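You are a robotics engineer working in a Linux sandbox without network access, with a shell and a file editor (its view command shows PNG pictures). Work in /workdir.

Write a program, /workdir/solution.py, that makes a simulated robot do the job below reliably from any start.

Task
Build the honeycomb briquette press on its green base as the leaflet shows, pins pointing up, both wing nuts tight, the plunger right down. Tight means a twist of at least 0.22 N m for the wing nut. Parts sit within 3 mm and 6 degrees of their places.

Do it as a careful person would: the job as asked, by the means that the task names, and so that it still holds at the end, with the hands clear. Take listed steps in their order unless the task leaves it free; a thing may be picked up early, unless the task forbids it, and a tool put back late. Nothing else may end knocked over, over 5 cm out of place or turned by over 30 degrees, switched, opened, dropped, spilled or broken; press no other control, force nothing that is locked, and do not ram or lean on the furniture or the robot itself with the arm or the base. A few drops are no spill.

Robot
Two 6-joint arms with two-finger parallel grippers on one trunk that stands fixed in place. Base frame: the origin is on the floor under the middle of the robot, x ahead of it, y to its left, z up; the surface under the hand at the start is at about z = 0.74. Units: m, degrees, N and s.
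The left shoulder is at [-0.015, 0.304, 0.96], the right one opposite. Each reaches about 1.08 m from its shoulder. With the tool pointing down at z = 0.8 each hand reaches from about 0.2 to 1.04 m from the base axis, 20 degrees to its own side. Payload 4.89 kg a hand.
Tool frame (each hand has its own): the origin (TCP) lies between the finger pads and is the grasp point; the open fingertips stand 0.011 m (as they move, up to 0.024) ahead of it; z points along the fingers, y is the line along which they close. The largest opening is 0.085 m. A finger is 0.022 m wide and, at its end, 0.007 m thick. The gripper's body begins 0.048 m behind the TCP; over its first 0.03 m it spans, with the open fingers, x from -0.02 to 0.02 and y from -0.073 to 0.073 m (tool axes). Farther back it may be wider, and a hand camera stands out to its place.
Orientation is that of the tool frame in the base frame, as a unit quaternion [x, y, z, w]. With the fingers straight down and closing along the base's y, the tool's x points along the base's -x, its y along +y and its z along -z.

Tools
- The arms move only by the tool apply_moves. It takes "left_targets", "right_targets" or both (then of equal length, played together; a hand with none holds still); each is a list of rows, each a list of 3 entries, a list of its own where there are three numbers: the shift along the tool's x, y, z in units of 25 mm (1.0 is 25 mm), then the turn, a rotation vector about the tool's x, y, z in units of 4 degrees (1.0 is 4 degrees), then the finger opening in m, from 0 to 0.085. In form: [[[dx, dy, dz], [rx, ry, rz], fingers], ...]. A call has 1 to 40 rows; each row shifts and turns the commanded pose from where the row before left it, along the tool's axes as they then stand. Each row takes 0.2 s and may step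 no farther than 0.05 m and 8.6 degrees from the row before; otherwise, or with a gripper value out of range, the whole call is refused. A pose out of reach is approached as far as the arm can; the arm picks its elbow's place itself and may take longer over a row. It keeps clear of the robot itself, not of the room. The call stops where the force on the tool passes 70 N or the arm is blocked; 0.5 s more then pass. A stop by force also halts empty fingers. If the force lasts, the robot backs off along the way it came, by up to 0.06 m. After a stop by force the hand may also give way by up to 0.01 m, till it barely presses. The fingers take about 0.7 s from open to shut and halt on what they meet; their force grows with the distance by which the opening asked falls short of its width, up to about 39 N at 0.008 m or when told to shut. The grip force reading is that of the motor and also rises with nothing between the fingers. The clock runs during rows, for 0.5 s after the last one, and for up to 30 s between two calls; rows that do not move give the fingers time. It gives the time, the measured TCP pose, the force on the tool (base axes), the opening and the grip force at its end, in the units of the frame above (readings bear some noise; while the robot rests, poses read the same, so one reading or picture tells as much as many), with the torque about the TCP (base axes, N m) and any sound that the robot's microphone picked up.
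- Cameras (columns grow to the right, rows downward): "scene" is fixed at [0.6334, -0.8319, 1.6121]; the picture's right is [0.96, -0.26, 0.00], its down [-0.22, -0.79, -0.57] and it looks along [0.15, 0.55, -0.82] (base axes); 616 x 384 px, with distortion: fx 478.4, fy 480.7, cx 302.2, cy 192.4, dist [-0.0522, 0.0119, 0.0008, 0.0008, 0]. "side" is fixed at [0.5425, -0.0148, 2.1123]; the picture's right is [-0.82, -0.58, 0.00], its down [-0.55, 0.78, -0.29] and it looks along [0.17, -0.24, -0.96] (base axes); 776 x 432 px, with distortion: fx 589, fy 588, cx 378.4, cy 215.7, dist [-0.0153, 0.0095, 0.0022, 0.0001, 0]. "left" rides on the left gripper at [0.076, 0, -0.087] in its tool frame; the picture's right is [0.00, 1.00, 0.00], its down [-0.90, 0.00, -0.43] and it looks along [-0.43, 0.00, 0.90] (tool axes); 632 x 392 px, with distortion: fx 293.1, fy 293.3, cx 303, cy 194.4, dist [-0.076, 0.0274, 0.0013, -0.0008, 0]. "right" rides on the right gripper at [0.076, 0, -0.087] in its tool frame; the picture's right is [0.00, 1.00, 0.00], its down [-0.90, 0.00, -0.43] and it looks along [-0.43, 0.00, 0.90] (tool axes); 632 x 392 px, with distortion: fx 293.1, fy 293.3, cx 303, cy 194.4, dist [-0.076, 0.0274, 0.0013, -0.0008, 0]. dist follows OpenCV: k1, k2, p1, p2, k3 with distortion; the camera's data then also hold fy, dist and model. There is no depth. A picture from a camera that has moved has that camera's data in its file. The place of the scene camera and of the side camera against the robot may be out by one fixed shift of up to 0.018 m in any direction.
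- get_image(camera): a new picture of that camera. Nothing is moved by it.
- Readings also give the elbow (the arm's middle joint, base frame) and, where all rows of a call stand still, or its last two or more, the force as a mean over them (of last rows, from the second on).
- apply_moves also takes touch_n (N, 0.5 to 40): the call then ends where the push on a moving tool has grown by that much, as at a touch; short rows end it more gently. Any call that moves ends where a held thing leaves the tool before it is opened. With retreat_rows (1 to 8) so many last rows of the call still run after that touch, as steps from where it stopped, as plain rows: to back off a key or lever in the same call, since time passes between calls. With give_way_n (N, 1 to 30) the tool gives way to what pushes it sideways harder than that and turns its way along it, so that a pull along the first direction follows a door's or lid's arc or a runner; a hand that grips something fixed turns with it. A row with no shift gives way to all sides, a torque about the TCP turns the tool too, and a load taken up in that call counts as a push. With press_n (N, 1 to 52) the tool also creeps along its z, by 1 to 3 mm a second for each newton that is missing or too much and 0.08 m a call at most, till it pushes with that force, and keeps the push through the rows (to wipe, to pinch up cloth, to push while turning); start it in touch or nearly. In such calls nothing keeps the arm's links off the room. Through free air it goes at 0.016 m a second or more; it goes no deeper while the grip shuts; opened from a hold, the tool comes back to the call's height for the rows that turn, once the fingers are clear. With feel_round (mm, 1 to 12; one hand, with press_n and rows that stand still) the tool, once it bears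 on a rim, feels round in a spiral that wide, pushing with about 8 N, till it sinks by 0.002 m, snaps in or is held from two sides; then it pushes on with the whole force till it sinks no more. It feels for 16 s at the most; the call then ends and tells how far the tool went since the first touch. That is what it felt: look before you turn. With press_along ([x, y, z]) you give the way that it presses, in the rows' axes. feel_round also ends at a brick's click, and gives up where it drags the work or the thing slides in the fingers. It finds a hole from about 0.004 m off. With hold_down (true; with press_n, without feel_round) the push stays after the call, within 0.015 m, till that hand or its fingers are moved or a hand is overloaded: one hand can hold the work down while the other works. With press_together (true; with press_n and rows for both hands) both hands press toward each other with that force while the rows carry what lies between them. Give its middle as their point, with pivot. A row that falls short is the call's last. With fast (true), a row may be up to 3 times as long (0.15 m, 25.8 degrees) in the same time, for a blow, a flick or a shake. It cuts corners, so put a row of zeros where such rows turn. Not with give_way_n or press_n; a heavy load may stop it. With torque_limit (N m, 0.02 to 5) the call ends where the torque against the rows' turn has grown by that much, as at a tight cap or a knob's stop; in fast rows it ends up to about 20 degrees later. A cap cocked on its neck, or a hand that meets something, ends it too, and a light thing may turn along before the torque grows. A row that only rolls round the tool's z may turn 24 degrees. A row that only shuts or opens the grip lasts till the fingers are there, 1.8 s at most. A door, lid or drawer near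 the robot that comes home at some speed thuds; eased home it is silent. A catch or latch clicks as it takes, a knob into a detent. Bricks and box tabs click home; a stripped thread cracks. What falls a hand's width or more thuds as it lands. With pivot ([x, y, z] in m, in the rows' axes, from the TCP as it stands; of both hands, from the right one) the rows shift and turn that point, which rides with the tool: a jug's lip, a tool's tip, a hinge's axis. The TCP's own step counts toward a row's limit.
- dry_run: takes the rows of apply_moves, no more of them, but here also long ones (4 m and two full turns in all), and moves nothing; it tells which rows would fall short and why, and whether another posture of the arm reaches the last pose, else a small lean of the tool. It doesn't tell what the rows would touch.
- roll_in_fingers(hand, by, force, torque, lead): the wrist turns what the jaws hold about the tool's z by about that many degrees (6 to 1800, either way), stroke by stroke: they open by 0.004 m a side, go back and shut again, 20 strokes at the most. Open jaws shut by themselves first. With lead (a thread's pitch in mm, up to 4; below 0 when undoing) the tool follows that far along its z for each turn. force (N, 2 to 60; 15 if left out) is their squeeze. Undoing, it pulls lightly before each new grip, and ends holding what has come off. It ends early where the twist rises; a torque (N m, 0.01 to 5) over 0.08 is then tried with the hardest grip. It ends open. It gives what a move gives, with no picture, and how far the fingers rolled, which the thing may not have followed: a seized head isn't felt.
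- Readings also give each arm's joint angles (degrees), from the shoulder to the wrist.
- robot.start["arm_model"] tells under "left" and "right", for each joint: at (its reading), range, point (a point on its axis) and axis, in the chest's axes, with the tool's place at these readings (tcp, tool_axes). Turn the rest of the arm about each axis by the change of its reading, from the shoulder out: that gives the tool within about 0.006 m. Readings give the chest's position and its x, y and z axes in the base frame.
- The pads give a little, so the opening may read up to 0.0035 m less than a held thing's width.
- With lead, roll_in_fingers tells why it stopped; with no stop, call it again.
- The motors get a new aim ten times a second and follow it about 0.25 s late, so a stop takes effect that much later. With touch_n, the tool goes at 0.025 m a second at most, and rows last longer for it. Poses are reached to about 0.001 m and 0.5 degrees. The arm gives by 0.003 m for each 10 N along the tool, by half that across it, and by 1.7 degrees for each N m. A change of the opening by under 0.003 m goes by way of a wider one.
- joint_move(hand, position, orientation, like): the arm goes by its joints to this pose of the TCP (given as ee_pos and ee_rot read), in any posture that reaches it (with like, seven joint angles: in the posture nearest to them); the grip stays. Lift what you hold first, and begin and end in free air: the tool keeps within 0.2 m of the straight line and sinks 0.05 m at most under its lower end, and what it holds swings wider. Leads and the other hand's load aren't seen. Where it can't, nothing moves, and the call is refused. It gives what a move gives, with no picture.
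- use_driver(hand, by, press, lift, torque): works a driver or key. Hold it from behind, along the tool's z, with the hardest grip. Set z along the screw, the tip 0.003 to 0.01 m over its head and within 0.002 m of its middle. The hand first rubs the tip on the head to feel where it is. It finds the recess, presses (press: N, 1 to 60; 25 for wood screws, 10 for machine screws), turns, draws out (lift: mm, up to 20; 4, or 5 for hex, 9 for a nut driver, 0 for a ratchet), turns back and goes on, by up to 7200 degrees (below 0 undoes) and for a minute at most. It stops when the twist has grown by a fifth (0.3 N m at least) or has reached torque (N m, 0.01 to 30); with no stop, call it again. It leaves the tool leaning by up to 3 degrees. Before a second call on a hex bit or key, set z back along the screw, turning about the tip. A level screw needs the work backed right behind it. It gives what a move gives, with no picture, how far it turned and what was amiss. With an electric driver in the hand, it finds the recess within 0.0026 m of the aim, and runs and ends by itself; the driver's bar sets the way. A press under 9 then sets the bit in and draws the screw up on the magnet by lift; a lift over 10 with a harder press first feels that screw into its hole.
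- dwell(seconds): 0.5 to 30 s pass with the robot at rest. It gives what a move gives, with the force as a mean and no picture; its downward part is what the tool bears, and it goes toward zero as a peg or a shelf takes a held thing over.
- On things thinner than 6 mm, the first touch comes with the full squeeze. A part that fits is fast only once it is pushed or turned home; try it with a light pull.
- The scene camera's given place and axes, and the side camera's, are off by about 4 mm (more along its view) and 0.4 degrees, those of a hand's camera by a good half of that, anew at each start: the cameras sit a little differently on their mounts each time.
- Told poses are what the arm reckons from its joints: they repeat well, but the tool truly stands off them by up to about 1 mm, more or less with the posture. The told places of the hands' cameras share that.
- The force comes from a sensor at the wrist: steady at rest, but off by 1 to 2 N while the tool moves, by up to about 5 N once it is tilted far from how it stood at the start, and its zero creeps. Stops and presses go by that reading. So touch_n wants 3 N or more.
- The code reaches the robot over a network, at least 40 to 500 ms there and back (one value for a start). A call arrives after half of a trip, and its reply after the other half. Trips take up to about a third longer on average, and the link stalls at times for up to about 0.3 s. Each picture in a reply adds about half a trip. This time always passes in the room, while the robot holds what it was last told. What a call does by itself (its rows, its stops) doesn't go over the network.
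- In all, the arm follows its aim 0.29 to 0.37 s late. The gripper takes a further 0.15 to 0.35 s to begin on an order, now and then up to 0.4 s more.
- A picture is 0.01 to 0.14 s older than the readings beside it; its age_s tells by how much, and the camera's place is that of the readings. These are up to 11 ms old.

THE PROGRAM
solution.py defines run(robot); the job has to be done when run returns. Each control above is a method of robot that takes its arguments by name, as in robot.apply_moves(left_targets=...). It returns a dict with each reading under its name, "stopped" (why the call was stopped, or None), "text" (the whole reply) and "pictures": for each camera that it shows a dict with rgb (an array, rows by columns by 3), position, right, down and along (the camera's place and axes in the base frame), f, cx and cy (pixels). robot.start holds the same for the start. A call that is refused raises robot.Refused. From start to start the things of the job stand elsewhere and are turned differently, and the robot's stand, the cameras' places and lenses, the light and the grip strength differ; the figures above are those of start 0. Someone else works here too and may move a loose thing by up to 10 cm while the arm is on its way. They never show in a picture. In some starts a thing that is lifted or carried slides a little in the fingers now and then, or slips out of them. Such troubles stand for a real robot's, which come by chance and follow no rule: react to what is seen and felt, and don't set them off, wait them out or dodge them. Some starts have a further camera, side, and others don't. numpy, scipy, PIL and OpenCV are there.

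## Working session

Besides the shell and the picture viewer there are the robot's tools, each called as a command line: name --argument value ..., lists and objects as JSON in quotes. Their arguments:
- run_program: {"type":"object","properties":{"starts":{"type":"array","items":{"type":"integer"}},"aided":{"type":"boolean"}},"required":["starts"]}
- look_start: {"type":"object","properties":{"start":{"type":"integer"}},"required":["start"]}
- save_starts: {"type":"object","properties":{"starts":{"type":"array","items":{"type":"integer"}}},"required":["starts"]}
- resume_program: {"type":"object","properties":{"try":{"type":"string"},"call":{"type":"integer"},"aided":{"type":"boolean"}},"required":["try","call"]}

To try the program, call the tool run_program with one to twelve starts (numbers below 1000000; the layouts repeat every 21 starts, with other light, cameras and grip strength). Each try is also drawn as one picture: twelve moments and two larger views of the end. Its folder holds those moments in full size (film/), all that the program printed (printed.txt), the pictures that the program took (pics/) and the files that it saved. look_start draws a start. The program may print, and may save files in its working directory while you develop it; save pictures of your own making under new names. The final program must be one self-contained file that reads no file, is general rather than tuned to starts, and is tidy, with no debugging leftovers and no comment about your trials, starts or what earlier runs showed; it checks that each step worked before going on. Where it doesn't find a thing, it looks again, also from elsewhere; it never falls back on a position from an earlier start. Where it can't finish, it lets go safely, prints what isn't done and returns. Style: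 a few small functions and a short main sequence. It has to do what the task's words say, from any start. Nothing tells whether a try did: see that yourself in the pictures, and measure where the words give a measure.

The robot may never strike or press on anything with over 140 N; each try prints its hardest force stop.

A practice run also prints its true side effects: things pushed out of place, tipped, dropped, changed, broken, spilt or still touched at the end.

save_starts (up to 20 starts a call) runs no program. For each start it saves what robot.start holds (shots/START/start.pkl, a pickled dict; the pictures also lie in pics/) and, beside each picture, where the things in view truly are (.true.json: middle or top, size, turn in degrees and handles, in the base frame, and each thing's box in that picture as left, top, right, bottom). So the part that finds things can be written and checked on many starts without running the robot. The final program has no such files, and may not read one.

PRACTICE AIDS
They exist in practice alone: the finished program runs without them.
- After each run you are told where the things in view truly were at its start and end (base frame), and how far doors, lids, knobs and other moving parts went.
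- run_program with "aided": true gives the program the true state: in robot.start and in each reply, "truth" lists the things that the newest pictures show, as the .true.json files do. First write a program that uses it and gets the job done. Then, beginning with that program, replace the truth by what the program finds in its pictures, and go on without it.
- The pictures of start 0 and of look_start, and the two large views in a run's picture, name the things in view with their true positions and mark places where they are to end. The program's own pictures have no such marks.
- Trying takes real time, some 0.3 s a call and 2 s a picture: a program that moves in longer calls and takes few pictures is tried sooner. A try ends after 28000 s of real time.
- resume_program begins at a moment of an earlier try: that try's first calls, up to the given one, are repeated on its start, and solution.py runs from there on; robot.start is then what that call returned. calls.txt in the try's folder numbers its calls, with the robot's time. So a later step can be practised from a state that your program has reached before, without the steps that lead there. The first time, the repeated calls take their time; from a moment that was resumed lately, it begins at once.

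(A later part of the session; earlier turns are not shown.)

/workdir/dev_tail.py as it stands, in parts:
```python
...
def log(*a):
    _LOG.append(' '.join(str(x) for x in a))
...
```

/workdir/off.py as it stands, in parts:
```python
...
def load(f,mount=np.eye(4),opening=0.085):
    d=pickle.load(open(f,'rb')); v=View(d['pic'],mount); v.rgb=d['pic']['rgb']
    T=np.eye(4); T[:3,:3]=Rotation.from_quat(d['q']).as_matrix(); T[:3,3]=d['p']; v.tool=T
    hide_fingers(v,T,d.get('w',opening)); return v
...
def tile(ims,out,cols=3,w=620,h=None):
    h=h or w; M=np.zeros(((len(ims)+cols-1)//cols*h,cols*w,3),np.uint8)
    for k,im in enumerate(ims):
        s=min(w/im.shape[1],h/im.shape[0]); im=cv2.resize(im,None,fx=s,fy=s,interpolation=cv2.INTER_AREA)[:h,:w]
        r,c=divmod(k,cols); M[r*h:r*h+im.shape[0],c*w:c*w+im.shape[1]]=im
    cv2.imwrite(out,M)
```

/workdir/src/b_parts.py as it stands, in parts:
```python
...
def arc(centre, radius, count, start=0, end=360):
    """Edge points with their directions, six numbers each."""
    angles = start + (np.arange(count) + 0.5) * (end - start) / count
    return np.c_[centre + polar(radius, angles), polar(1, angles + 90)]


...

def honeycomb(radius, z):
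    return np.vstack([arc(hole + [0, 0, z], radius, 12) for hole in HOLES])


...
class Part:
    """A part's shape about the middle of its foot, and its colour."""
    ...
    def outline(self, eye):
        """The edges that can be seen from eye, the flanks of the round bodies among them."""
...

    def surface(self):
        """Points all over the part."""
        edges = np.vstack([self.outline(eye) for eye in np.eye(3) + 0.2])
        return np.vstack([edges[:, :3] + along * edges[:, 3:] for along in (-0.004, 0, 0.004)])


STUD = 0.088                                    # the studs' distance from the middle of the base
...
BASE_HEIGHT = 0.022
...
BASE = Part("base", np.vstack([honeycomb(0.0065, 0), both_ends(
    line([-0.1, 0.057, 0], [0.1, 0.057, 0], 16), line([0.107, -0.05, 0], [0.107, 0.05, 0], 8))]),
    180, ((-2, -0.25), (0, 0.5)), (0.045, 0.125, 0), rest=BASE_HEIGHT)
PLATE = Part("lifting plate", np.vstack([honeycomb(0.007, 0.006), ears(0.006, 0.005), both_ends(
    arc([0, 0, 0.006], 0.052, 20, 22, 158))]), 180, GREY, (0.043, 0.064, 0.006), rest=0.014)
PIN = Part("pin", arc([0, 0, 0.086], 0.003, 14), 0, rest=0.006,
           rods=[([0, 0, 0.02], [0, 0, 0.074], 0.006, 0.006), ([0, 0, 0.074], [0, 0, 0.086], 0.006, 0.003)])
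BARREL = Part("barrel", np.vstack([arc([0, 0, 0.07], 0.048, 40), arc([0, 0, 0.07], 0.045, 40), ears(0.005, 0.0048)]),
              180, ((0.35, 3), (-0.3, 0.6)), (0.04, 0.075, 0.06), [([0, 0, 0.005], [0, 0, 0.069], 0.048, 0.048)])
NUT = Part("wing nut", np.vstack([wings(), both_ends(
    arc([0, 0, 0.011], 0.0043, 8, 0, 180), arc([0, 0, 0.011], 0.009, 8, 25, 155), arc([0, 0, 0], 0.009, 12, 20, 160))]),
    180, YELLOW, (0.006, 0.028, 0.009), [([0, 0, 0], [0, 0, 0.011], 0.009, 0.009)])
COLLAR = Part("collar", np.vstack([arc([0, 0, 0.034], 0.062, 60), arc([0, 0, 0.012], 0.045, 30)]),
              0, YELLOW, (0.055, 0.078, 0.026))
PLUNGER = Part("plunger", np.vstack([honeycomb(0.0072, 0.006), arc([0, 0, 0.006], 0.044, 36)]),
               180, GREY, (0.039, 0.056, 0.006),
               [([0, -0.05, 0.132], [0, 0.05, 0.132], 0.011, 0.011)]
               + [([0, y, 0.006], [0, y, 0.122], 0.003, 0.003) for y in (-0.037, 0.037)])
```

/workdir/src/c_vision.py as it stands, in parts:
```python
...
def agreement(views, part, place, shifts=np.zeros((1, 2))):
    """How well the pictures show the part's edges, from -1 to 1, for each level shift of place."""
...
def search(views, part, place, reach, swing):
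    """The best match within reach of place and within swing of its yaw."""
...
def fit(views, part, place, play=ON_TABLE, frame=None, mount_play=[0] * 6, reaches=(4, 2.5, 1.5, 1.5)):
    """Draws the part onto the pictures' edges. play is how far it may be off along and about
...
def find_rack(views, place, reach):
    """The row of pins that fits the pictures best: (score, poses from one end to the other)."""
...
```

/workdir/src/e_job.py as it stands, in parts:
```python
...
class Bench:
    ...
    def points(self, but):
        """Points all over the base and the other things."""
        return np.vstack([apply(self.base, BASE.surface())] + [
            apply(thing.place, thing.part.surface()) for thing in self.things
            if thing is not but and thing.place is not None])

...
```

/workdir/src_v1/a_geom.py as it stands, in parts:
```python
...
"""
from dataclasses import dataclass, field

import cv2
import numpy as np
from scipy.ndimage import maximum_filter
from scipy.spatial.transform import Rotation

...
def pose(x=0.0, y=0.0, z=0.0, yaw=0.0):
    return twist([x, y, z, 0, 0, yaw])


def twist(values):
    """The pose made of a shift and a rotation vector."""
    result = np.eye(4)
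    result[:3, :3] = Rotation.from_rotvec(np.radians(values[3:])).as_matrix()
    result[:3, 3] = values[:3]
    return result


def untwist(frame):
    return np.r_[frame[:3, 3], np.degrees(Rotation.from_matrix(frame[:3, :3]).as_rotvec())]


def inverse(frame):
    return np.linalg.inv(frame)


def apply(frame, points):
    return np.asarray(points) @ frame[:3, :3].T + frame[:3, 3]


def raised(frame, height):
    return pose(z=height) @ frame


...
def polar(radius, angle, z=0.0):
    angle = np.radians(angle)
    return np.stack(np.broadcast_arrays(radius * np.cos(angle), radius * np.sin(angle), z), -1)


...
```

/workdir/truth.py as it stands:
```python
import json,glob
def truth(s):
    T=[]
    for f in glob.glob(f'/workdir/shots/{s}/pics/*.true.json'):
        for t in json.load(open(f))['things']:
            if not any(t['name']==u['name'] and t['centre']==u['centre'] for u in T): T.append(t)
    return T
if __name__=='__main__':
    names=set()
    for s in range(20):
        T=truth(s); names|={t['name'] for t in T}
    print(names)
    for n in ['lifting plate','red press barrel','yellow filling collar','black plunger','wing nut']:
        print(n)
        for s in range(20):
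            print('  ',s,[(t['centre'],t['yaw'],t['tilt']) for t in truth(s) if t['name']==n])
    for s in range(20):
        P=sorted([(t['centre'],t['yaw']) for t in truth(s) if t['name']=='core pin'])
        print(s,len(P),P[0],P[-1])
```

View /workdir/v/a.png

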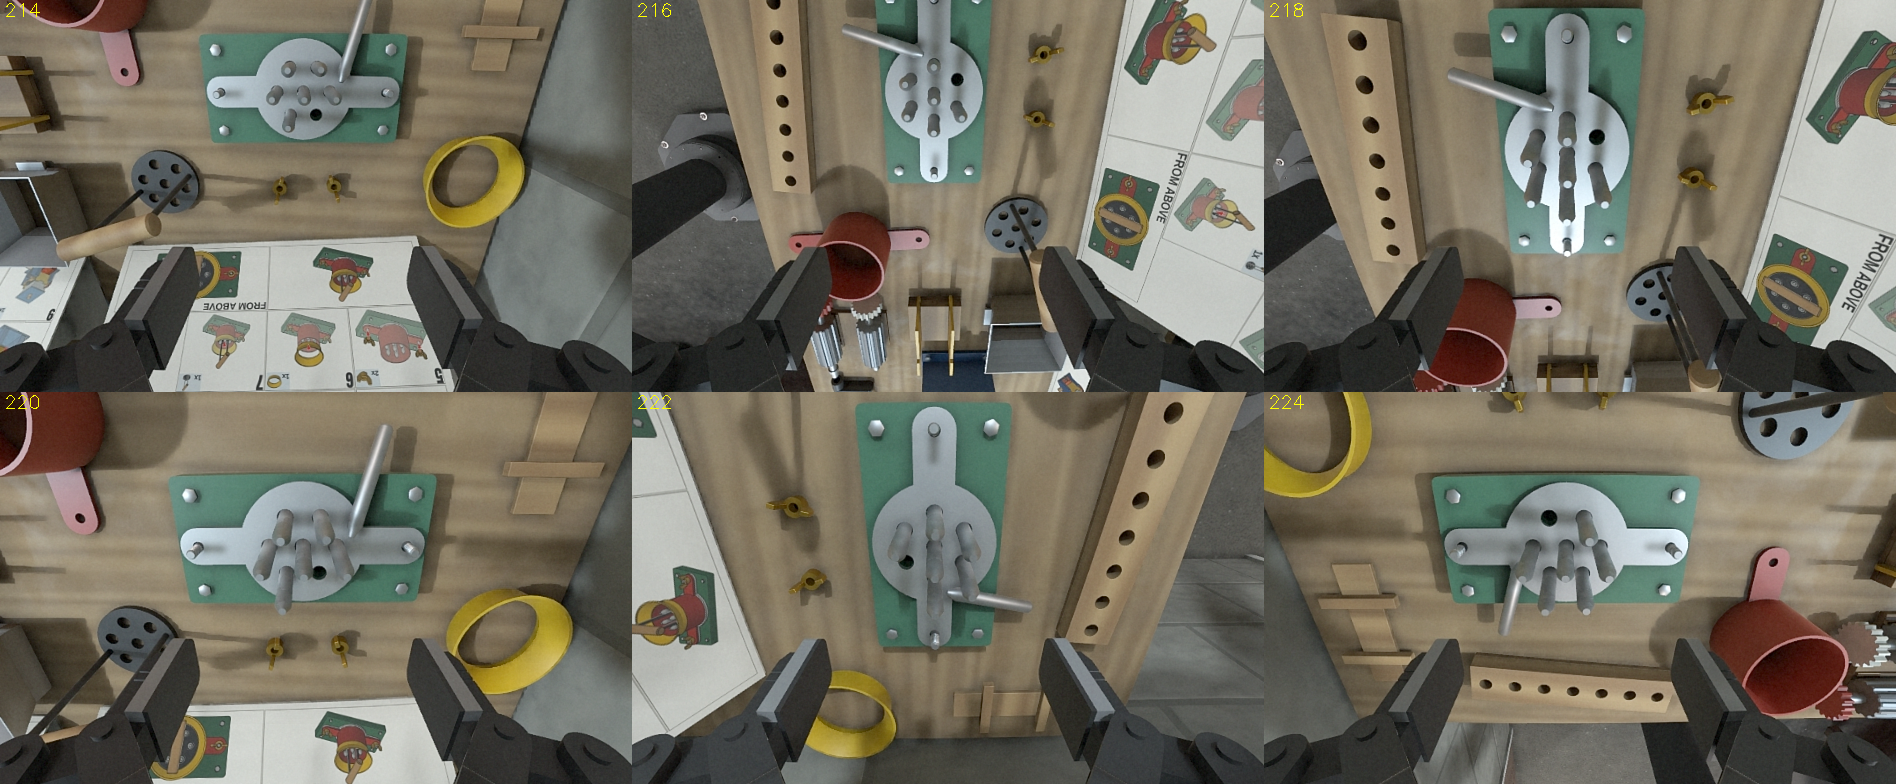

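```bash
cd /workdir && python3 -c "
import pickle,json,numpy as np
d=pickle.load(open('shots/0/start.pkl','rb'))
m=d['arm_model']['right']
print(m if not isinstance(m,dict) else '\n'.join(f'{k}: {v}' for k,v in m.items()))
from truth import truth
for t in truth(0): print(t['name'],t['centre'],t['size'],t['yaw'],t['tilt'])
" | cut -c1-900; grep -h "dry" runs/*/log.txt | head -3; grep -rh -i "fall" runs/*/printed.txt | head -3; cat t4.py
```

```text
at: [-14.88, -11.22, 0.0, 116.54, 105.38, 90.01, -14.87]
range: [[-170.0, 170.0], [-95.0, 112.0], [0.0, 0.0], [2.0, 164.0], [-66.0, 273.0], [-170.0, 170.0], [-175.0, 175.0]]
point: [[0.06, -0.42, 0.0], [0.0954, -0.2866, 0.0], [0.0954, -0.2866, 0.0], [-0.0181, -0.392, 0.4169], [0.3473, -0.4891, 0.3133], [0.3799, -0.3663, 0.3133], [0.4766, -0.392, 0.2134]]
axis: [[0.0, 0.0, 1.0], [0.2567, 0.9665, 0.0], [0.0, 0.0, 0.0], [0.2567, 0.9665, 0.0], [-0.2567, -0.9665, 0.0], [-0.9665, 0.2567, -0.0009], [0.0008, -0.0005, -1.0]]
slides: [False, False, False, False, False, False, False]
tcp: [0.4767, -0.3921, 0.0713]
tool_axes: [[-1.0, 0.0001, -0.0008], [0.0001, 1.0, -0.0005], [0.0008, -0.0005, -1.0]]
lifting plate [0.904, -0.194, 0.757] [0.206, 0.103, 0.006] -49.0 0
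core pin [0.737, -0.202, 0.789] [0.012, 0.012, 0.086] -121.0 0
core pin [0.72, -0.23, 0.789] [0.012, 0.012, 0.086] -121.0 0
core pin [0.704, -0.258, 0.789] [0.012, 0.012, 0.086] -121.0 0
core pin [0.688, -0.285, 0.789] [0.012, 0.012, 0.086] -121.0 0
core pin [0.672, -0.313, 0.789] [0.012, 0.012, 0.086] -121.0 0
core pin [0.655, -0.34, 0.789] [0.012, 0.012, 0.086] -121.0 0
core pin [0.639, -0.368, 0.789] [0.012, 0.012, 0.086] -121.0 0
red press barrel [0.568, -0.453, 0.775] [0.206, 0.096, 0.07] -41.0 0
yellow filling collar [1.022, -0.346, 0.757] [0.124, 0.124, 0.034] -137.0 0
black plunger [0.756, -0.549, 0.811] [0.088, 0.1, 0.143] -155.0 0
wing nut [0.887, -0.553, 0.752] [0.036, 0.018, 0.024] -119.0 0
wing nut [0.832, -0.473, 0.752] [0.036, 0.018, 0.024] -66.0 0
red geared roller [0.409, -0.523, 0.769] [0.042, 0.042, 0.181] -45.0 90
white geared roller [0.472, -0.57, 0.769] [0.042, 0.042, 0.158] 135.0 90
roller cradle [0.441, -0.546, 0.746] [0.08, 0.124, 0.012] -135.0 0
{'stopped': None, 'text': 'right hand would fall short: row 1 (row 1: joint 3 at its end (1 is at the shoulder); short by 0.105 m and 0.0 degrees; no clear posture reaches the last pose from here)', 'right hand would fall short': 'row 1 (row 1: joint 3 at its end (1 is at the shoulder); short by 0.105 m and 0.0 degrees; no clear posture reaches the last pose from here)', 'pictures': {}}
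# plan-only test on the true layouts
import pickle,glob
for f in sorted(glob.glob('/workdir/src/*.py')): exec(compile(open(f).read(),f,'exec'))
np.set_printoptions(precision=3,suppress=True,linewidth=170)
def log(*a):
    if a[0]=='easiest' and a[1]!='pin' or a[0]!='easiest': print('  ',*a)
from truth import truth
B={0:1,1:2,2:1,3:1,4:1,5:2,6:1,7:1,8:0,9:1,10:1,11:0,12:1,13:1,14:1,15:1,16:2,17:1,18:1,19:1}
BASES=[(0.778,-0.410),(0.813,-0.375),(0.849,-0.339)]
class H:
    def rise(s,*a): pass
def Hand(r): return H()
def init(self,hand):
    T=truth(S); self.hand=hand
    pl=[t for t in T if t['name']=='lifting plate'][0]['centre']; 
    self.base=pose(*BASES[B[S]],0.762,45); self.table=raised(self.base,-0.022)
    g=lambda n:[pose(*t['centre'][:2],t['foot_top_z'][0],t['yaw']) for t in T if t['name']==n]
    self.things=[Thing(p,q) for p,n in ((PLATE,'lifting plate'),(BARREL,'red press barrel'),(COLLAR,'yellow filling collar'),(PLUNGER,'black plunger'),(NUT,'wing nut'),(PIN,'core pin')) for q in g(n)]
    self.plate,self.barrel,self.collar,self.plunger=self.things[:4]
    self.nuts=[t for t in self.things if t.part is NUT]; self.pins=[t for t in self.things if t.part is PIN]
    for p in self.pins: p.place=pose(*p.place[:3,3],yaw_of(p.place)%180)
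Bench.__init__=init
def install(bench,thing,way,seats,finish=None):
    out=[]
    for places,op in ((way.around(thing.place),way.opening),(seats,way.release)):
        p=bench.easiest(thing,places,way.grasp,op); t=p@way.grasp
        out.append((room(t,op,bench.points(thing))*1e3,spare_reach(t),wrist_roll(t),p))
    thing.place=p
    bad=min(o[0] for o in out)<5 or min(o[1] for o in out)<0.03 or max(abs(o[2]) for o in out)>150
    if (bad or way is BY_ONE_WING or way is BY_WING_TIPS or way is BY_HANDLE and seats[0][2,3]<.75) and thing.part is not PIN and way is not BY_WALL or thing.part is PIN and out[0][0]<3: print('  ',thing.part.name,'1w'*(way is BY_ONE_WING)+'tips'*(way is BY_WING_TIPS),*['room %.0f st %.3f roll %.0f'%o[:3]+str(apply(inverse(bench.base),o[3][:3,3])[:2]) for o in out])
log=lambda *a: print('  ',*a) if a[0]=='plunger gap' and a[1]<0.012 else None
for S in range(20): print(S); run(None)
```

```bash
cd /workdir && for s in 0 7 17; do echo "== $s"; awk '/relook (barrel|lifting|collar|plunger)/{p=1} /relook (pin|wing)/{p=0} p' runs/014_start$s/log.txt | grep -E "^(in hand|lowered|felt|placed)|feel" | sed -E 's/apply 3 \{.*\} t[0-9.]+ \[[^]]*\]//; s/q6 [-0-9.]+//' | cut -c1-210; done
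```

```text
== 0
in hand lifting plate [0.8944] [1.9 -0.0 0.0 | -0.1 -2.8 -0.1] w 0.0319 F [-0.5 -0.2 -1.8] [ 0.1  -0.17  0.01]
lowered [0.4 -0.1 -6.8 | 0.2 0.3 0.1] dz 6.8 [-0.1 -0.1 -1. ]
  #50  F [11.3, 0.7, 5.4] T [-0.07, -0.21, -0.25] w 0.0319 39.1  the right tool went since the first touch: [0.0, 0.0004, -0.0014]
felt [-0.1 0.1 0.6 | 0.4 0.4 -1.1] dz -0.6 [11.3  0.7  5.4]
lowered [-0.0 0.1 0.6 | 0.3 0.2 -1.1] dz -0.6 [ 0.8 -0.1 -1.6]
placed lifting plate [0.875] [-0.2 -0.3 -0.4 | 0.2 -0.5 0.4]
in hand barrel [0.7917] [-0.4 0.2 0.2 | -0.6 -0.1 0.2] w 0.0042 F [-0.5  0.2 -5.9] [0.18 0.07 0.01]
lowered [-0.7 -1.0 -3.5 | 0.1 -0.3 -0.1] dz 3.5 [-0.6  0.1 -4.4]
  #189  F [2.0, 1.4, -5.4] T [0.06, -0.12, 0.0] w 0.0042 35.4  the right tool went since the first touch: [-0.0019, -0.0018, -0.0017] stopped in row 3 (right hand): it sank and bears again, or is held from two 
felt [1.0 -0.4 0.5 | -0.1 -2.6 -0.4] dz -0.5 [ 2.   1.4 -5.4]
lowered [0.8 -0.0 0.2 | -0.2 -2.5 -0.3] dz -0.2 [ 0.1 -0.1 -4.3]
placed barrel [0.7805] [-0.1 -0.0 -0.8 | 0.1 0.2 0.1]
in hand plunger [0.6861] [-0.1 -0.7 0.0 | -0.3 -0.2 -0.2] w 0.0217 F [ 0.   0.1 -3.3] [-0.04 -0.02  0.01]
lowered [-0.1 -0.2 0.2 | 0.0 0.0 -0.3] dz -0.2 [-0.4  0.  -1.9]
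placed plunger [0.683] [0.2 -0.0 -0.0 | 0.6 0.0 0.1]
in hand collar [0.748] [-1.3 -0.8 0.5 | -0.6 0.2 -0.4] w 0.0061 F [-1.1 -0.9  1.4] [ 0.24 -0.17  0.11]
lowered [-0.3 -0.1 -1.5 | 0.2 0.1 0.3] dz 1.4 [-1.  -1.2  2.5]
placed collar [0.8654] [0.3 -0.9 -0.1 | 0.1 0.1 0.0]
in hand plunger [0.6225] [0.4 -0.5 0.3 | -0.2 -0.2 -0.1] w 0.0217 F [-0.3  0.3 -4.2] [-0.09 -0.06 -0.02]
lowered [0.6 -0.5 -72.3 | 0.1 -0.2 0.0] dz 72.3 [-0.3  0.1 -2.4]
  #386  F [1.1, 2.8, 4.4] T [0.12, 0.23, -0.09] w 0.0217 38.9  the right tool went since the first touch: [-0.0004, -0.0019, -0.0036]
felt [-0.0 -1.7 -68.9 | 0.7 1.8 -3.7] dz 68.9 [1.1 2.8 4.4]
lowered [-0.1 -1.4 -68.8 | 0.9 1.5 -3.8] dz 68.8 [ 0.5  1.2 -2.8]
  #389  F [0.0, 2.5, 4.1] T [0.09, 0.33, -0.14] w 0.0217 38.3  the right tool went since the first touch: [0.0007, 0.0, -0.0005]
felt [-1.0 -1.2 -68.2 | 1.4 1.7 -6.4] dz 68.2 [0.  2.5 4.1]
lowered [-3.6 -1.7 -0.0 | 0.9 1.4 -4.8] dz 0.0 [ 0.6  1.9 -2.3]
placed plunger [0.3662] [-0.0 2.2 -0.6 | -0.4 0.2 3.7]
== 7
in hand lifting plate [0.8659] [-0.5 -0.5 -0.1 | -0.3 -0.3 0.2] w 0.0319 F [ 0.8 -0.9 -1.9] [0.19 0.04 0.01]
lowered [-0.4 -0.1 -0.1 | -0.0 -0.1 -0.0] dz 0.1 [ 0.  -0.2  0.7]
placed lifting plate [0.857] [0.1 0.3 -0.3 | 0.0 -0.6 -0.1]
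in hand barrel [0.7358] [-0.2 0.6 0.2 | -0.5 -0.2 0.3] w 0.004 F [-0.3 -0.3 -5.3] [0.21 0.14 0.02]
lowered [-0.5 -0.5 -2.3 | 0.1 -0.2 0.1] dz 2.3 [ 0.5  1.2 -5.4]
  #193  F [1.8, 5.4, 2.9] T [0.3, 0.09, 0.44] w 0.0044 40.4  the right tool went since the first touch: [-0.0017, 0.0007, -0.0002]
felt [0.7 0.8 -0.0 | 1.5 -0.4 1.8] dz 0.0 [1.8 5.4 2.9]
lowered [0.7 1.0 -0.0 | 1.6 -0.4 1.6] dz 0.0 [ 3.7  3.3 -3.3]
placed barrel [0.7546] [-0.4 0.2 -0.4 | -0.0 0.2 -0.2]
in hand plunger [0.6948] [-0.0 -0.3 -0.3 | -0.0 -0.0 -0.0] w 0.0216 F [-0.1 -0.6 -3.3] [ 0.08 -0.02  0.01]
lowered [-0.1 0.3 -0.4 | -0.0 0.0 -0.2] dz 0.4 [-0.1 -0.3 -2. ]
placed plunger [0.634] [-0.5 -0.2 0.1 | 0.2 0.0 0.1]
in hand collar [0.7002] [-1.2 -0.4 0.5 | -0.7 -0.1 -0.4] w 0.0061 F [ 0.7 -1.   0.4] [ 0.24  0.07 -0.04]
lowered [-0.6 -0.2 -1.5 | 0.1 -0.1 0.1] dz 1.4 [ 0.8 -2.   1.5]
placed collar [0.854] [0.4 -0.7 -0.3 | 0.1 -0.0 0.0]
in hand plunger [0.6149] [-0.2 0.2 0.2 | -0.1 0.2 -0.0] w 0.0216 F [ 1.3 -0.6 -3.3] [0.09 0.18 0.  ]
lowered [0.4 0.0 -72.3 | -0.1 -0.3 0.2] dz 72.3 [ 0.4 -0.1 -1.4]
  #361  F [-4.0, 1.1, 7.6] T [0.11, 0.36, 0.04] w 0.0216 42.9  the right tool went since the first touch: [0.0013, -0.0005, -0.0034]
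felt [-0.4 1.0 -68.7 | -0.2 0.9 -0.9] dz 68.7 [-4.   1.1  7.6]
lowered [-0.7 1.0 -68.8 | -0.4 1.1 0.4] dz 68.8 [-0.2  0.7 -0.4]
  #364  F [0.2, 0.7, 4.5] T [-0.02, -0.09, 0.0] w 0.0216 42.8  the right tool went since the first touch: [-0.0014, -0.0004, -0.0011]
felt [-0.4 -0.3 -67.8 | -0.5 0.1 1.2] dz 67.8 [0.2 0.7 4.5]
lowered [-0.8 -0.6 -68.1 | -0.3 0.5 0.7] dz 68.1 [ 0.7 -0.3 -2.7]
  #367  F [1.9, 2.1, 3.8] T [0.12, 0.32, -0.13] w 0.0216 42.6  the right tool went since the first touch: [0.0014, 0.0003, -0.001]
felt [-1.4 0.7 -67.0 | -0.4 0.7 -1.3] dz 67.0 [1.9 2.1 3.8]
in hand plunger [0.6003] [0.1 0.2 -1.1 | 1.3 0.3 -0.0] w 0.0216 F [ 1.5 -0.2 -3.7] [ 0.02  0.19 -0.03]
lowered [-0.8 1.6 -71.5 | -0.3 -0.4 -0.1] dz 71.5 [ 1.5 -0.5 -1.9]
  #375  F [1.0, -1.6, 4.9] T [0.03, 0.16, -0.12] w 0.0216 42.9  the right tool went since the first touch: [0.0005, 0.0015, 0.0001]
felt [1.0 1.1 0.9 | -0.0 -0.2 -3.1] dz -0.9 [ 1.  -1.6  4.9]
lowered [1.2 1.1 0.9 | -0.0 -0.2 -2.5] dz -0.9 [ 1.  -1.1 -2.4]
placed plunger [0.2955] [-0.7 0.2 0.3 | 0.4 0.2 2.3]
== 17
in hand lifting plate [0.8691] [0.8 0.1 -0.2 | -0.0 -0.2 -0.2] w 0.0319 F [ 0.1  0.3 -1.1] [ 0.03 -0.05  0.02]
lowered [-0.4 -0.5 -2.2 | 0.1 0.7 -0.3] dz 2.2 [ 0.1 -0.1  1.1]
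placed lifting plate [0.866] [0.3 -0.1 -0.2 | -0.1 -0.5 -0.0]
in hand barrel [0.7756] [0.3 0.3 0.3 | -0.7 0.3 -0.7] w 0.004 F [ 0.1 -0.5 -5.3] [0.25 0.17 0.02]
lowered [-0.9 -0.4 -2.4 | -0.1 0.2 -0.0] dz 2.4 [ 0.2 -0.8 -5.3]
  #213  F [2.3, 0.9, -2.3] T [0.04, 0.18, -0.09] w 0.004 39.5  the right tool went since the first touch: [-0.003, -0.0005, -0.0017] stopped in row 3 (right hand): it sank and bears again, or is held from two s
felt [1.0 1.5 -0.0 | 1.3 -0.5 -0.3] dz 0.0 [ 2.3  0.9 -2.3]
lowered [1.1 1.6 -0.2 | 1.1 -0.7 -0.2] dz 0.2 [ 0.4 -0.8 -5.4]
placed barrel [0.7515] [-0.6 0.2 -0.4 | -0.4 0.3 -0.4]
in hand collar [0.3068] [-0.2 -0.5 0.0 | -0.4 -1.6 0.0] w 0.0053 F [-0.8 -0.5 -0.3] [ 0.11 -0.12  0.09]
lowered [0.5 -4.9 -11.7 | 0.2 -0.0 0.3] dz 12.6 [-0.5 -0.5  1.3]
  #371  F [-1.0, -1.2, 1.5] T [-0.01, -0.16, 0.08] w 0.0053 40.5  the right tool went since the first touch: [0.0002, 0.0005, -0.0092] stopped in row 3 (right hand): it sank and bears again, or is held from two
felt [0.4 -0.3 -3.6 | 0.6 -0.3 -0.3] dz 3.3 [-1.  -1.2  1.5]
lowered [-0.1 -0.2 -3.6 | 0.5 -0.3 -0.3] dz 3.2 [-0.9 -0.3  0.7]
placed collar [0.8636] [0.4 -0.9 0.1 | -0.1 0.2 0.0]
in hand plunger [0.5978] [0.4 0.1 0.3 | 0.0 0.2 0.2] w 0.0216 F [ 0.  -1.4 -2.8] [ 0.18 -0.02  0.02]
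lowered [0.2 0.2 -72.5 | 0.3 0.1 0.2] dz 72.5 [-0.4 -0.7 -1.1]
  #391  F [-0.9, 0.1, 3.3] T [-0.01, 0.28, -0.02] w 0.0216 42.3  the right tool went since the first touch: [0.0001, 0.0049, -0.0047]
felt [3.5 4.1 -67.8 | 1.8 0.3 -1.4] dz 67.8 [-0.9  0.1  3.3]
lowered [3.1 4.7 -1.1 | 1.1 0.1 -1.4] dz 1.1 [-1.3 -1.2 -1.5]
placed plunger [0.2041] [-0.0 0.5 0.3 | 0.2 -0.3 1.1]
```

```bash
cd /workdir && grep -n -B3 -A12 "in hand pin \[0.0" runs/014_start5/log.txt | cut -c1-190; grep -B14 "in hand collar" runs/014_start17/log.txt | cut -c1-170;  grep -B2 "in hand lifting" runs/014_start0/log.txt | cut -c1-170
```

```text
158-  #111 apply 5  t235.4 [0.7048, -0.1937, 0.8624] F [0.1, 0.2, -0.7] T [-0.06, 0.0, 0.02] w 0.012 33.1 q6 -38.1 
159-  #112 apply 14  t239.0 [0.8225, -0.3325, 0.9241] F [0.0, 0.2, -0.5] T [-0.06, 0.0, 0.0] w 0.012 32.2 q6 -18.4 
160-  #113 picture
161:in hand pin [0.0682] [-0.1 -0.2 -0.0 | -0.4 -0.0 -0.0] w 0.012 F [ 0.   0.2 -0.5] [-0.06  0.    0.  ]
162-  #114 apply 3  t240.5 [0.8217, -0.3326, 0.8661] F [0.2, 0.3, 0.3] T [-0.05, 0.03, 0.03] w 0.0115 33.0 q6 -17.8 
163-  #115 apply 2  t241.6 [0.8216, -0.3327, 0.8627] F [0.1, -0.2, 0.0] T [0.0, 0.0, 0.01] w 0.0115 32.2 q6 -17.8 
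164-  #116 apply 2  t242.7 [0.8215, -0.3327, 0.8584] F [-0.1, 0.1, -0.4] T [-0.04, 0.0, 0.02] w 0.0115 33.3 q6 -17.8 
165-  #117 apply 32 {'touch_n': 6} t245.1 [0.8219, -0.3327, 0.8546] F [-0.1, -0.4, 0.3] T [0.02, -0.06, 0.01] w 0.0115 33.3 q6 -17.8 stopped in row 9 (right hand): TOUCH
166-lowered [-0.1 -0.6 -20.1 | 0.2 -0.1 0.2] dz 20.1 [-0.1 -0.4  0.3]
167-  #118 apply 3 {'press_n': 8, 'feel_round': 3, 'press_along': [np.float64(0.00047201085624969347), np.float64(0.012156279594430672), np.float64(0.9999259982979607)]} t262.4 [0.8204, -0.3
168-felt [2.1 -2.9 -18.5 | -0.1 -0.2 0.6] dz 18.5 [1.3 0.3 6.6]
169-  #119 apply 2  t263.5 [0.8191, -0.3356, 0.853] F [0.2, 0.8, 0.4] T [-0.09, 0.0, 0.0] w 0.0115 32.5 q6 -18.1 
170-  #120 apply 26 {'touch_n': 6} t265.4 [0.8192, -0.3356, 0.853] F [0.0, 0.3, 0.3] T [-0.07, 0.03, 0.0] w 0.0115 32.5 q6 -18.1 stopped in row 6 (right hand): TOUCH
171-lowered [3.2 -2.7 -18.5 | -0.1 -0.2 0.2] dz 18.5 [0.  0.3 0.3]
172-  #121 apply 3 {'press_n': 8, 'feel_round': 3, 'press_along': [np.float64(0.003212150971095642), np.float64(0.0064563034462619745), np.float64(0.9999739987779427)]} t282.7 [0.8174, -0.33
173-felt [4.5 -0.3 -16.9 | 0.3 0.2 0.7] dz 16.9 [ 0.3 -2.7  8. ]
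easiest collar [  0.9784  -0.4021   0.7395   0.       0.     120.3102] room 0.0146 spare 0.152 roll 131
  #357 apply 19  t843.3 [0.9123, -0.4412, 0.8167] F [0.0, -0.3, 1.6] T [-0.01, 0.09, 0.03] w 0.0195 0.1 q6 -133.0 
  #358 apply 2  t844.6 [0.9124, -0.4411, 0.8126] F [0.0, -0.5, 1.6] T [0.0, 0.09, 0.05] w 0.0195 0.1 q6 -133.0 
  #359 apply 2  t845.9 [0.9122, -0.4412, 0.8088] F [-0.1, -0.4, 1.8] T [-0.02, 0.07, 0.04] w 0.0195 0.1 q6 -133.0 
  #360 apply 2  t847.2 [0.9122, -0.4409, 0.8047] F [0.4, -0.6, 1.7] T [0.03, 0.12, 0.06] w 0.0195 0.2 q6 -133.0 
  #361 picture
before [  0.9784  -0.4021   0.7395   0.       0.     120.3102]
relook collar [0.7047] [1.5 1.5 0.0 | 0.0 0.0 0.0]
  #362 apply 9 {'touch_n': 8} t850.3 [0.9218, -0.4336, 0.7778] F [0.0, -0.7, 1.8] T [0.03, 0.08, 0.06] w 0.0195 0.1 q6 -132.2 
  #363 apply 2  t852.2 [0.9219, -0.4336, 0.7782] F [0.6, -0.6, 2.9] T [0.05, 0.08, 0.04] w 0.0061 41.2 q6 -132.2 
easiest collar [ 0.8131 -0.374   0.8255  0.      0.      0.013 ] room 0.0067 spare 0.131 roll 2
  #364 apply 5  t854.1 [0.9215, -0.4334, 0.8078] F [0.0, -0.4, 0.4] T [0.01, 0.06, 0.02] w 0.0061 41.3 q6 -132.2 
  #365 apply 24  t859.8 [0.8132, -0.3099, 0.8975] F [-0.8, -0.5, -0.3] T [0.11, -0.12, 0.09] w 0.0053 40.4 q6 7.4 
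  #366 picture
in hand collar [0.3068] [-0.2 -0.5 0.0 | -0.4 -1.6 0.0] w 0.0053 F [-0.8 -0.5 -0.3] [ 0.11 -0.12  0.09]
  #44 apply 21  t119.9 [0.8599, -0.3264, 0.8338] F [-0.5, -0.2, -1.8] T [0.1, -0.17, 0.01] w 0.0319 38.6 q6 -48.5 
  #45 picture
in hand lifting plate [0.8944] [1.9 -0.0 0.0 | -0.1 -2.8 -0.1] w 0.0319 F [-0.5 -0.2 -1.8] [ 0.1  -0.17  0.01]
```

```bash
cd /workdir && cat > t6.py <<'E'
from off import *
import sys
def z(f,box,s=3):
    im=pickle.load(open('runs/'+f+'.pkl','rb'))['pic']['rgb'][box[1]:box[3],box[0]:box[2],::-1]
    return cv2.resize((255*(im/255.)**0.7).astype(np.uint8),None,fx=s,fy=s,interpolation=cv2.INTER_CUBIC)
import subprocess
print(subprocess.getoutput("grep -B1 'in hand pin' runs/014_start5/log.txt | grep -v '^--' | cut -c1-90; grep -B1 'in hand collar' runs/014_start7/log.txt | cut -c1-60; sed -n 174,186p runs/014_start5/log.txt | grep -v '#' | cut -c1-120"))
E
python3 t6.py; python3 - <<'E'
import sys; sys.path.insert(0,'/workdir')
import os; os.chdir('/workdir')
from off import *
def z(f,box,s=3):
    im=pickle.load(open('runs/'+f+'.pkl','rb'))['pic']['rgb'][box[1]:box[3],box[0]:box[2],::-1]
    return cv2.resize((255*(im/255.)**0.7).astype(np.uint8),None,fx=s,fy=s,interpolation=cv2.INTER_CUBIC)
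import re
L=open('runs/014_start5/log.txt').read().split('\n')
P=[int(re.search(r'#(\d+)',L[k-1]).group(1)) for k,l in enumerate(L) if l.startswith('in hand pin')]
L=open('runs/014_start7/log.txt').read().split('\n')
C=[int(re.search(r'#(\d+)',L[k-1]).group(1)) for k,l in enumerate(L) if l.startswith('in hand collar')]
tile([z('014_start5/p%03d'%p,(200,130,410,392)) for p in (P[2],113)]+[z('014_start7/p%03d'%C[0],(150,60,632,392)),z('014_start17/p366',(150,60,632,392))],'v/a.png',4,470,420)
E
```

```text
  #62 picture
in hand pin [0.2958] [0.7 0.1 -0.0 | -0.2 1.6 0.0] w 0.0115 F [ 0.3  0.3 -0.4] [-0.07  0.0
  #79 picture
in hand pin [0.3004] [0.3 -0.2 -0.1 | -0.1 1.8 -0.0] w 0.012 F [ 0.1  0.  -0.1] [-0.03  0.
  #96 picture
in hand pin [0.3814] [0.2 -0.1 0.1 | 0.3 -0.3 0.0] w 0.012 F [ 0.5  0.1 -0.2] [-0.04  0.06
  #113 picture
in hand pin [0.0682] [-0.1 -0.2 -0.0 | -0.4 -0.0 -0.0] w 0.012 F [ 0.   0.2 -0.5] [-0.06  
  #127 picture
in hand pin [0.2815] [0.7 -0.3 0.3 | 0.1 0.4 0.0] w 0.0115 F [ 0.1 -0.3 -0.6] [0.02 0.01 0
  #147 picture
in hand pin [0.295] [0.6 0.1 0.1 | 0.3 0.8 -0.0] w 0.012 F [ 0.1  0.3 -0.7] [-0.08  0.02  
  #164 picture
in hand pin [0.382] [-0.0 -0.7 -0.0 | -0.5 -0.4 0.0] w 0.012 F [ 0.   0.2 -1.2] [-0.06  0.
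  #339 picture
in hand collar [0.7002] [-1.2 -0.4 0.5 | -0.7 -0.1 -0.4] w 0
lowered [4.4 0.6 -17.1 | -0.0 0.0 0.2] dz 17.1 [0.2 0.1 0.8]
felt [6.2 -1.5 -15.5 | -0.0 -0.1 0.7] dz 15.5 [1.2 0.2 7. ]
in hand pin [0.2815] [0.7 -0.3 0.3 | 0.1 0.4 0.0] w 0.0115 F [ 0.1 -0.3 -0.6] [0.02 0.01 0.01]
```

View /workdir/v/a.png

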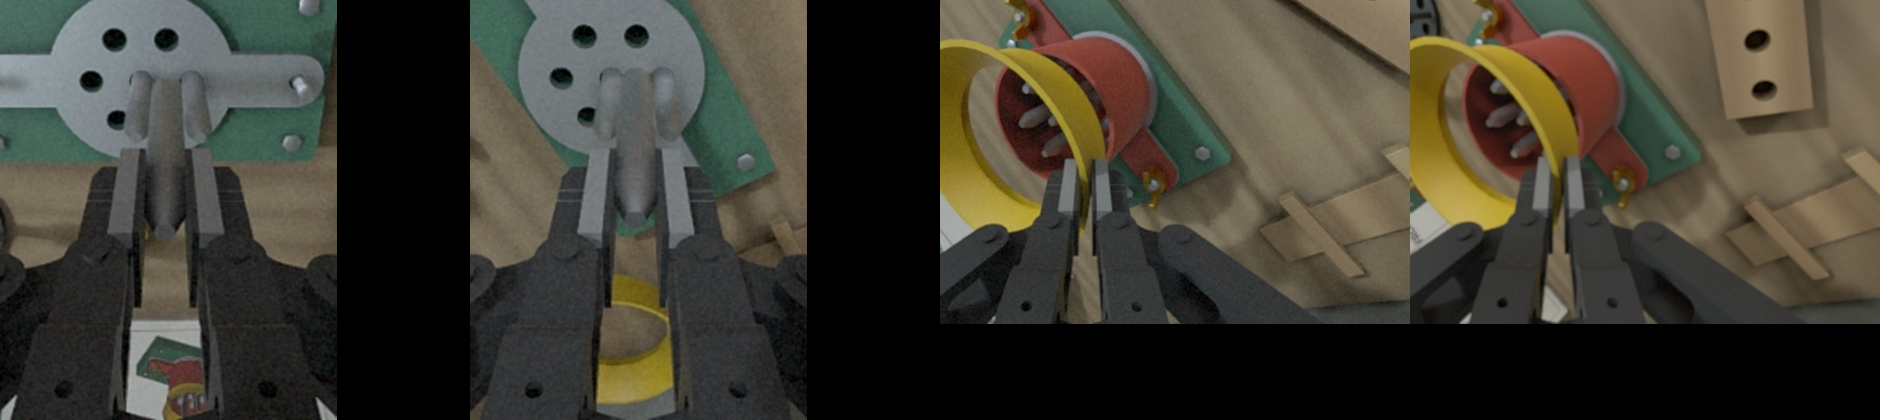

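```bash
cd /workdir && python3 - <<'E'
from off import *
B={0:1,1:2,2:1,3:1,4:1,5:2,6:1,7:1,8:0,9:1,10:1,11:0,12:1,13:1,14:1,15:1,16:2,17:1,18:1,19:1}
BASES=[(0.778,-0.410),(0.813,-0.375),(0.849,-0.339)]
import collections
D=collections.defaultdict(list)
for s in range(20):
    b=pose(*BASES[B[s]],0.762,45)
    for t in truth(s):
        D[t['name']].append(np.r_[apply(inverse(b),t['centre'])[:2],t['foot_top_z'][1],t['size']])
for n,v in D.items():
    v=np.array(v); print(n,len(v),'min',v[:,:2].min(0).round(2),'max',v[:,:2].max(0).round(2),'top',v[:,2].max(),v[0,3:])
E
```

```text
lifting plate 20 min [0.17 0.06] max [0.21 0.13] top 0.76 [0.206 0.103 0.006]
core pin 140 min [-0.12  0.09] max [0.1  0.21] top 0.832 [0.012 0.012 0.086]
red press barrel 20 min [-0.23  0.05] max [-0.18  0.12] top 0.81 [0.206 0.096 0.07 ]
yellow filling collar 20 min [ 0.15 -0.15] max [ 0.21 -0.09] top 0.774 [0.124 0.124 0.034]
black plunger 20 min [-0.23 -0.15] max [-0.13 -0.08] top 0.883 [0.088 0.1   0.143]
wing nut 40 min [-0.12 -0.19] max [ 0.08 -0.05] top 0.764 [0.036 0.018 0.024]
red geared roller 14 min [-0.39  0.18] max [-0.39  0.18] top 0.792 [0.042 0.042 0.181]
white geared roller 20 min [-0.38  0.1 ] max [-0.38  0.1 ] top 0.792 [0.042 0.042 0.158]
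roller cradle 4 min [-0.39  0.14] max [-0.38  0.14] top 0.752 [0.08  0.124 0.012]
yellow guard plate 22 min [-0.36 -0.02] max [-0.35  0.03] top 0.816 [0.101 0.004 0.07 ]
```

View /workdir/start0/pics/000_scene.png

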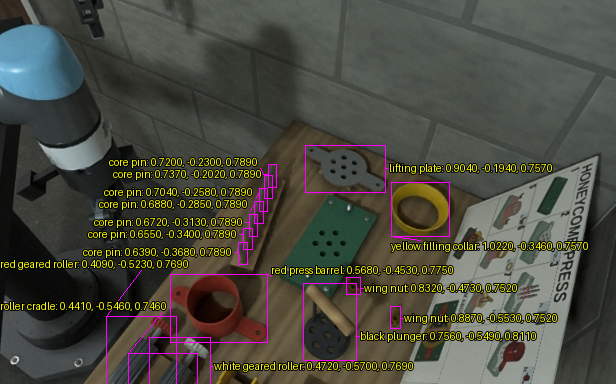

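```bash
cd /workdir && rm -rf src_v2 && cp -r src src_v2 && python3 - <<'E'
import re
p='src/a_geom.py'; s=open(p).read()
s=s.replace("from dataclasses import dataclass, field\n","from dataclasses import dataclass, field, replace\nfrom functools import cached_property\n")
s=s.replace("from scipy.ndimage import maximum_filter\n","from scipy.ndimage import map_coordinates, maximum_filter\nfrom scipy.spatial import cKDTree\n")
open(p,'w').write(s)
p='src/b_parts.py'; s=open(p).read()
s=s.replace('''    def surface(self):
        """Points all over the part."""
        edges = np.vstack([self.outline(eye) for eye in np.eye(3) + 0.2])
        return np.vstack([edges[:, :3] + along * edges[:, 3:] for along in (-0.004, 0, 0.004)])
''','''    @cached_property
    def surface(self):
        """Points all along the part's edges and flanks."""
        edges = np.vstack([self.outline(eye) for eye in polar(0.3, np.arange(0, 360, 72), 0.3)])
        return thinned(np.vstack([edges[:, :3] + along * edges[:, 3:] for along in (-0.002, 0, 0.002)]))

    @cached_property
    def solid(self):
        """The same, filled in toward the part's axis."""
        return thinned(np.vstack([self.surface * [share, share, 1] for share in np.linspace(1, 0, 30)]))
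''')
s=s.replace('''def honeycomb(''','''def thinned(points):
    return points[np.unique(np.round(points / 0.003), axis=0, return_index=True)[1]]


def honeycomb(''')
s=s.replace('''    180, ((-2, -0.25), (0, 0.5)), (0.045, 0.125, 0), rest=BASE_HEIGHT)''','''    180, ((-2, -0.25), (0, 0.5)), (0.045, 0.125, 0),
    [([x, 0, 0], [x, 0, 0.024], 0.004, 0.004) for x in (-STUD, STUD)], BASE_HEIGHT)''')
s=s.replace('''PIN = Part("pin", arc([0, 0, 0.086], 0.003, 14), 0, rest=0.006,
           rods=[([0, 0, 0.02], [0, 0, 0.074], 0.006, 0.006),''','''PIN = Part("pin", np.vstack([arc([0, 0, 0.086], 0.003, 14), arc([0, 0, 0], 0.006, 14)]), 0, rest=0.006,
           rods=[([0, 0, 0], [0, 0, 0.074], 0.006, 0.006),''')
open(p,'w').write(s)
E
cat > t7.py <<'E'
# pin model: full length vs upper part, on saved relook pictures and surveys
from off import *
import re
OLD=Part("pin", arc([0, 0, 0.086], 0.003, 14), 0, rest=0.006, rods=[([0, 0, 0.02], [0, 0, 0.074], 0.006, 0.006), ([0, 0, 0.074], [0, 0, 0.086], 0.006, 0.003)])
for p in (BASE,PLATE,PIN,BARREL,NUT,COLLAR,PLUNGER): print(p.name,len(p.surface),len(p.solid),end='; ')
print()
for s in (0,1,5,7,17):
    L=open(f'runs/014_start{s}/log.txt').read().split('\n')
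    T=np.array([t['centre'][:2] for t in truth(s) if t['name']=='core pin'])
    out=[]
    for k,l in enumerate(L):
        if l.startswith('relook pin'):
            n=int(re.search(r'#(\d+)',L[k-2]).group(1)); pl=twist(np.array(re.findall(r'-?[\d.]+',L[k-1]),float))
            f=f'runs/014_start{s}/p%03d.pkl'%n; v=[load(f,pickle.load(open(f,'rb'))['mount'])]
            r=[]
            for P in (OLD,PIN):
                q=fit(v,P,search(v,P,pl,0.003,3)); r.append((agreement(v,P,q)[0],q[:2,3]))
            out.append('%.2f/%.2f d%s'%(r[0][0],r[1][0],((r[1][1]-r[0][1])*1e3).round(1)))
    print(s,*out)
    f=f'runs/014_start{s}/p020.pkl'; 
    fs=sorted(glob.glob(f'runs/014_start{s}/p*.pkl')); m=pickle.load(open(fs[9],'rb'))['mount']
    V=[load(f,m) for f in fs[:8]]
    b=twist(np.array(re.findall(r'-?[\d.]+',[l for l in L if l.startswith('base')][0]),float)[:6])
    sc,sl=find_rack(V,raised(b,-0.016),0.33); P=np.array([fit(V,PIN,x)[:2,3] for x in sl])
    print('  rack',sc,[round(np.linalg.norm(T-p,axis=1).min()*1e3,1) for p in P],'base',agreement(V,BASE,b),(untwist(fit(V,BASE,b))-untwist(b))*1e3)
E
python3 t7.py
```

```text
base 328 2786; lifting plate 304 1295; pin 297 562; barrel 510 4698; wing nut 132 292; collar 242 2082; plunger 930 3156; 
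0 0.46/0.35 d[0.4 0.9] 0.45/0.35 d[0. 0.] 0.43/0.34 d[-0. -0.] 0.41/0.41 d[2.  3.9] 0.41/0.32 d[1.  1.9] 0.41/0.30 d[-0. -0.] 0.37/0.29 d[-0. -0.]
  rack 0.34962735 [np.float64(0.4), np.float64(0.8), np.float64(0.7), np.float64(0.8), np.float64(0.5), np.float64(0.8), np.float64(1.5)] base [0.8276] [ -0.0348   0.0195   0.       0.       0.     -14.8829]
1 0.38/0.40 d[4.6 3.4] 0.41/0.30 d[0.1 0. ] 0.33/0.37 d[3.5 2.6] 0.38/0.39 d[3.8 2.8] 0.41/0.41 d[3.5 2.8] 0.39/0.40 d[3.7 2.8] 0.37/0.40 d[3.6 2.7] 0.37/0.41 d[3.6 2.7]
  rack 0.3071497 [np.float64(1.0), np.float64(0.7), np.float64(0.6), np.float64(0.6), np.float64(0.5), np.float64(0.5), np.float64(1.2)] base [0.8324] [-0.0316  0.0391  0.      0.      0.      7.0673]
5 0.44/0.47 d[ 0.2 -0. ] 0.41/0.46 d[ 0.2 -0. ] 0.44/0.46 d[3.3 3.2] 0.45/0.47 d[0. 0.] 0.39/0.44 d[ 0.2 -0. ] 0.42/0.44 d[3.7 4.3] 0.33/0.35 d[3.9 4.4]
  rack 0.2515984 [np.float64(29.1), np.float64(0.8), np.float64(0.9), np.float64(0.7), np.float64(0.9), np.float64(0.3), np.float64(0.6)] base [0.83] [  0.0372  -0.0089   0.       0.       0.     -10.6614]
7 0.45/0.45 d[0.  0.1] 0.40/0.43 d[0.1 0.2] 0.41/0.44 d[2.3 3.9] 0.41/0.42 d[2.2 3.8] 0.39/0.42 d[1.9 3.5] 0.39/0.39 d[2.2 4. ] 0.38/0.41 d[2.3 4.3]
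  rack 0.3592425 [np.float64(0.9), np.float64(0.5), np.float64(0.3), np.float64(0.1), np.float64(0.8), np.float64(0.6), np.float64(0.3)] base [0.8244] [ 0.0478 -0.0155  0.      0.      0.      5.6405]
17 0.37/0.29 d[-0. -0.] 0.36/0.30 d[0.9 0.4] 0.39/0.32 d[-0. -0.] 0.34/0.24 d[-0.  0.] 0.42/0.34 d[0.9 0.3] 0.39/0.30 d[-0. -0.] 0.42/0.43 d[4.2 1.6] 0.39/0.39 d[5.3 2.1]
  rack 0.29917303 [np.float64(0.4), np.float64(0.7), np.float64(0.9), np.float64(1.3), np.float64(1.4), np.float64(0.6), np.float64(0.2)] base [0.817] [-0.0244 -0.0257  0.      0.      0.     -3.6534]
```

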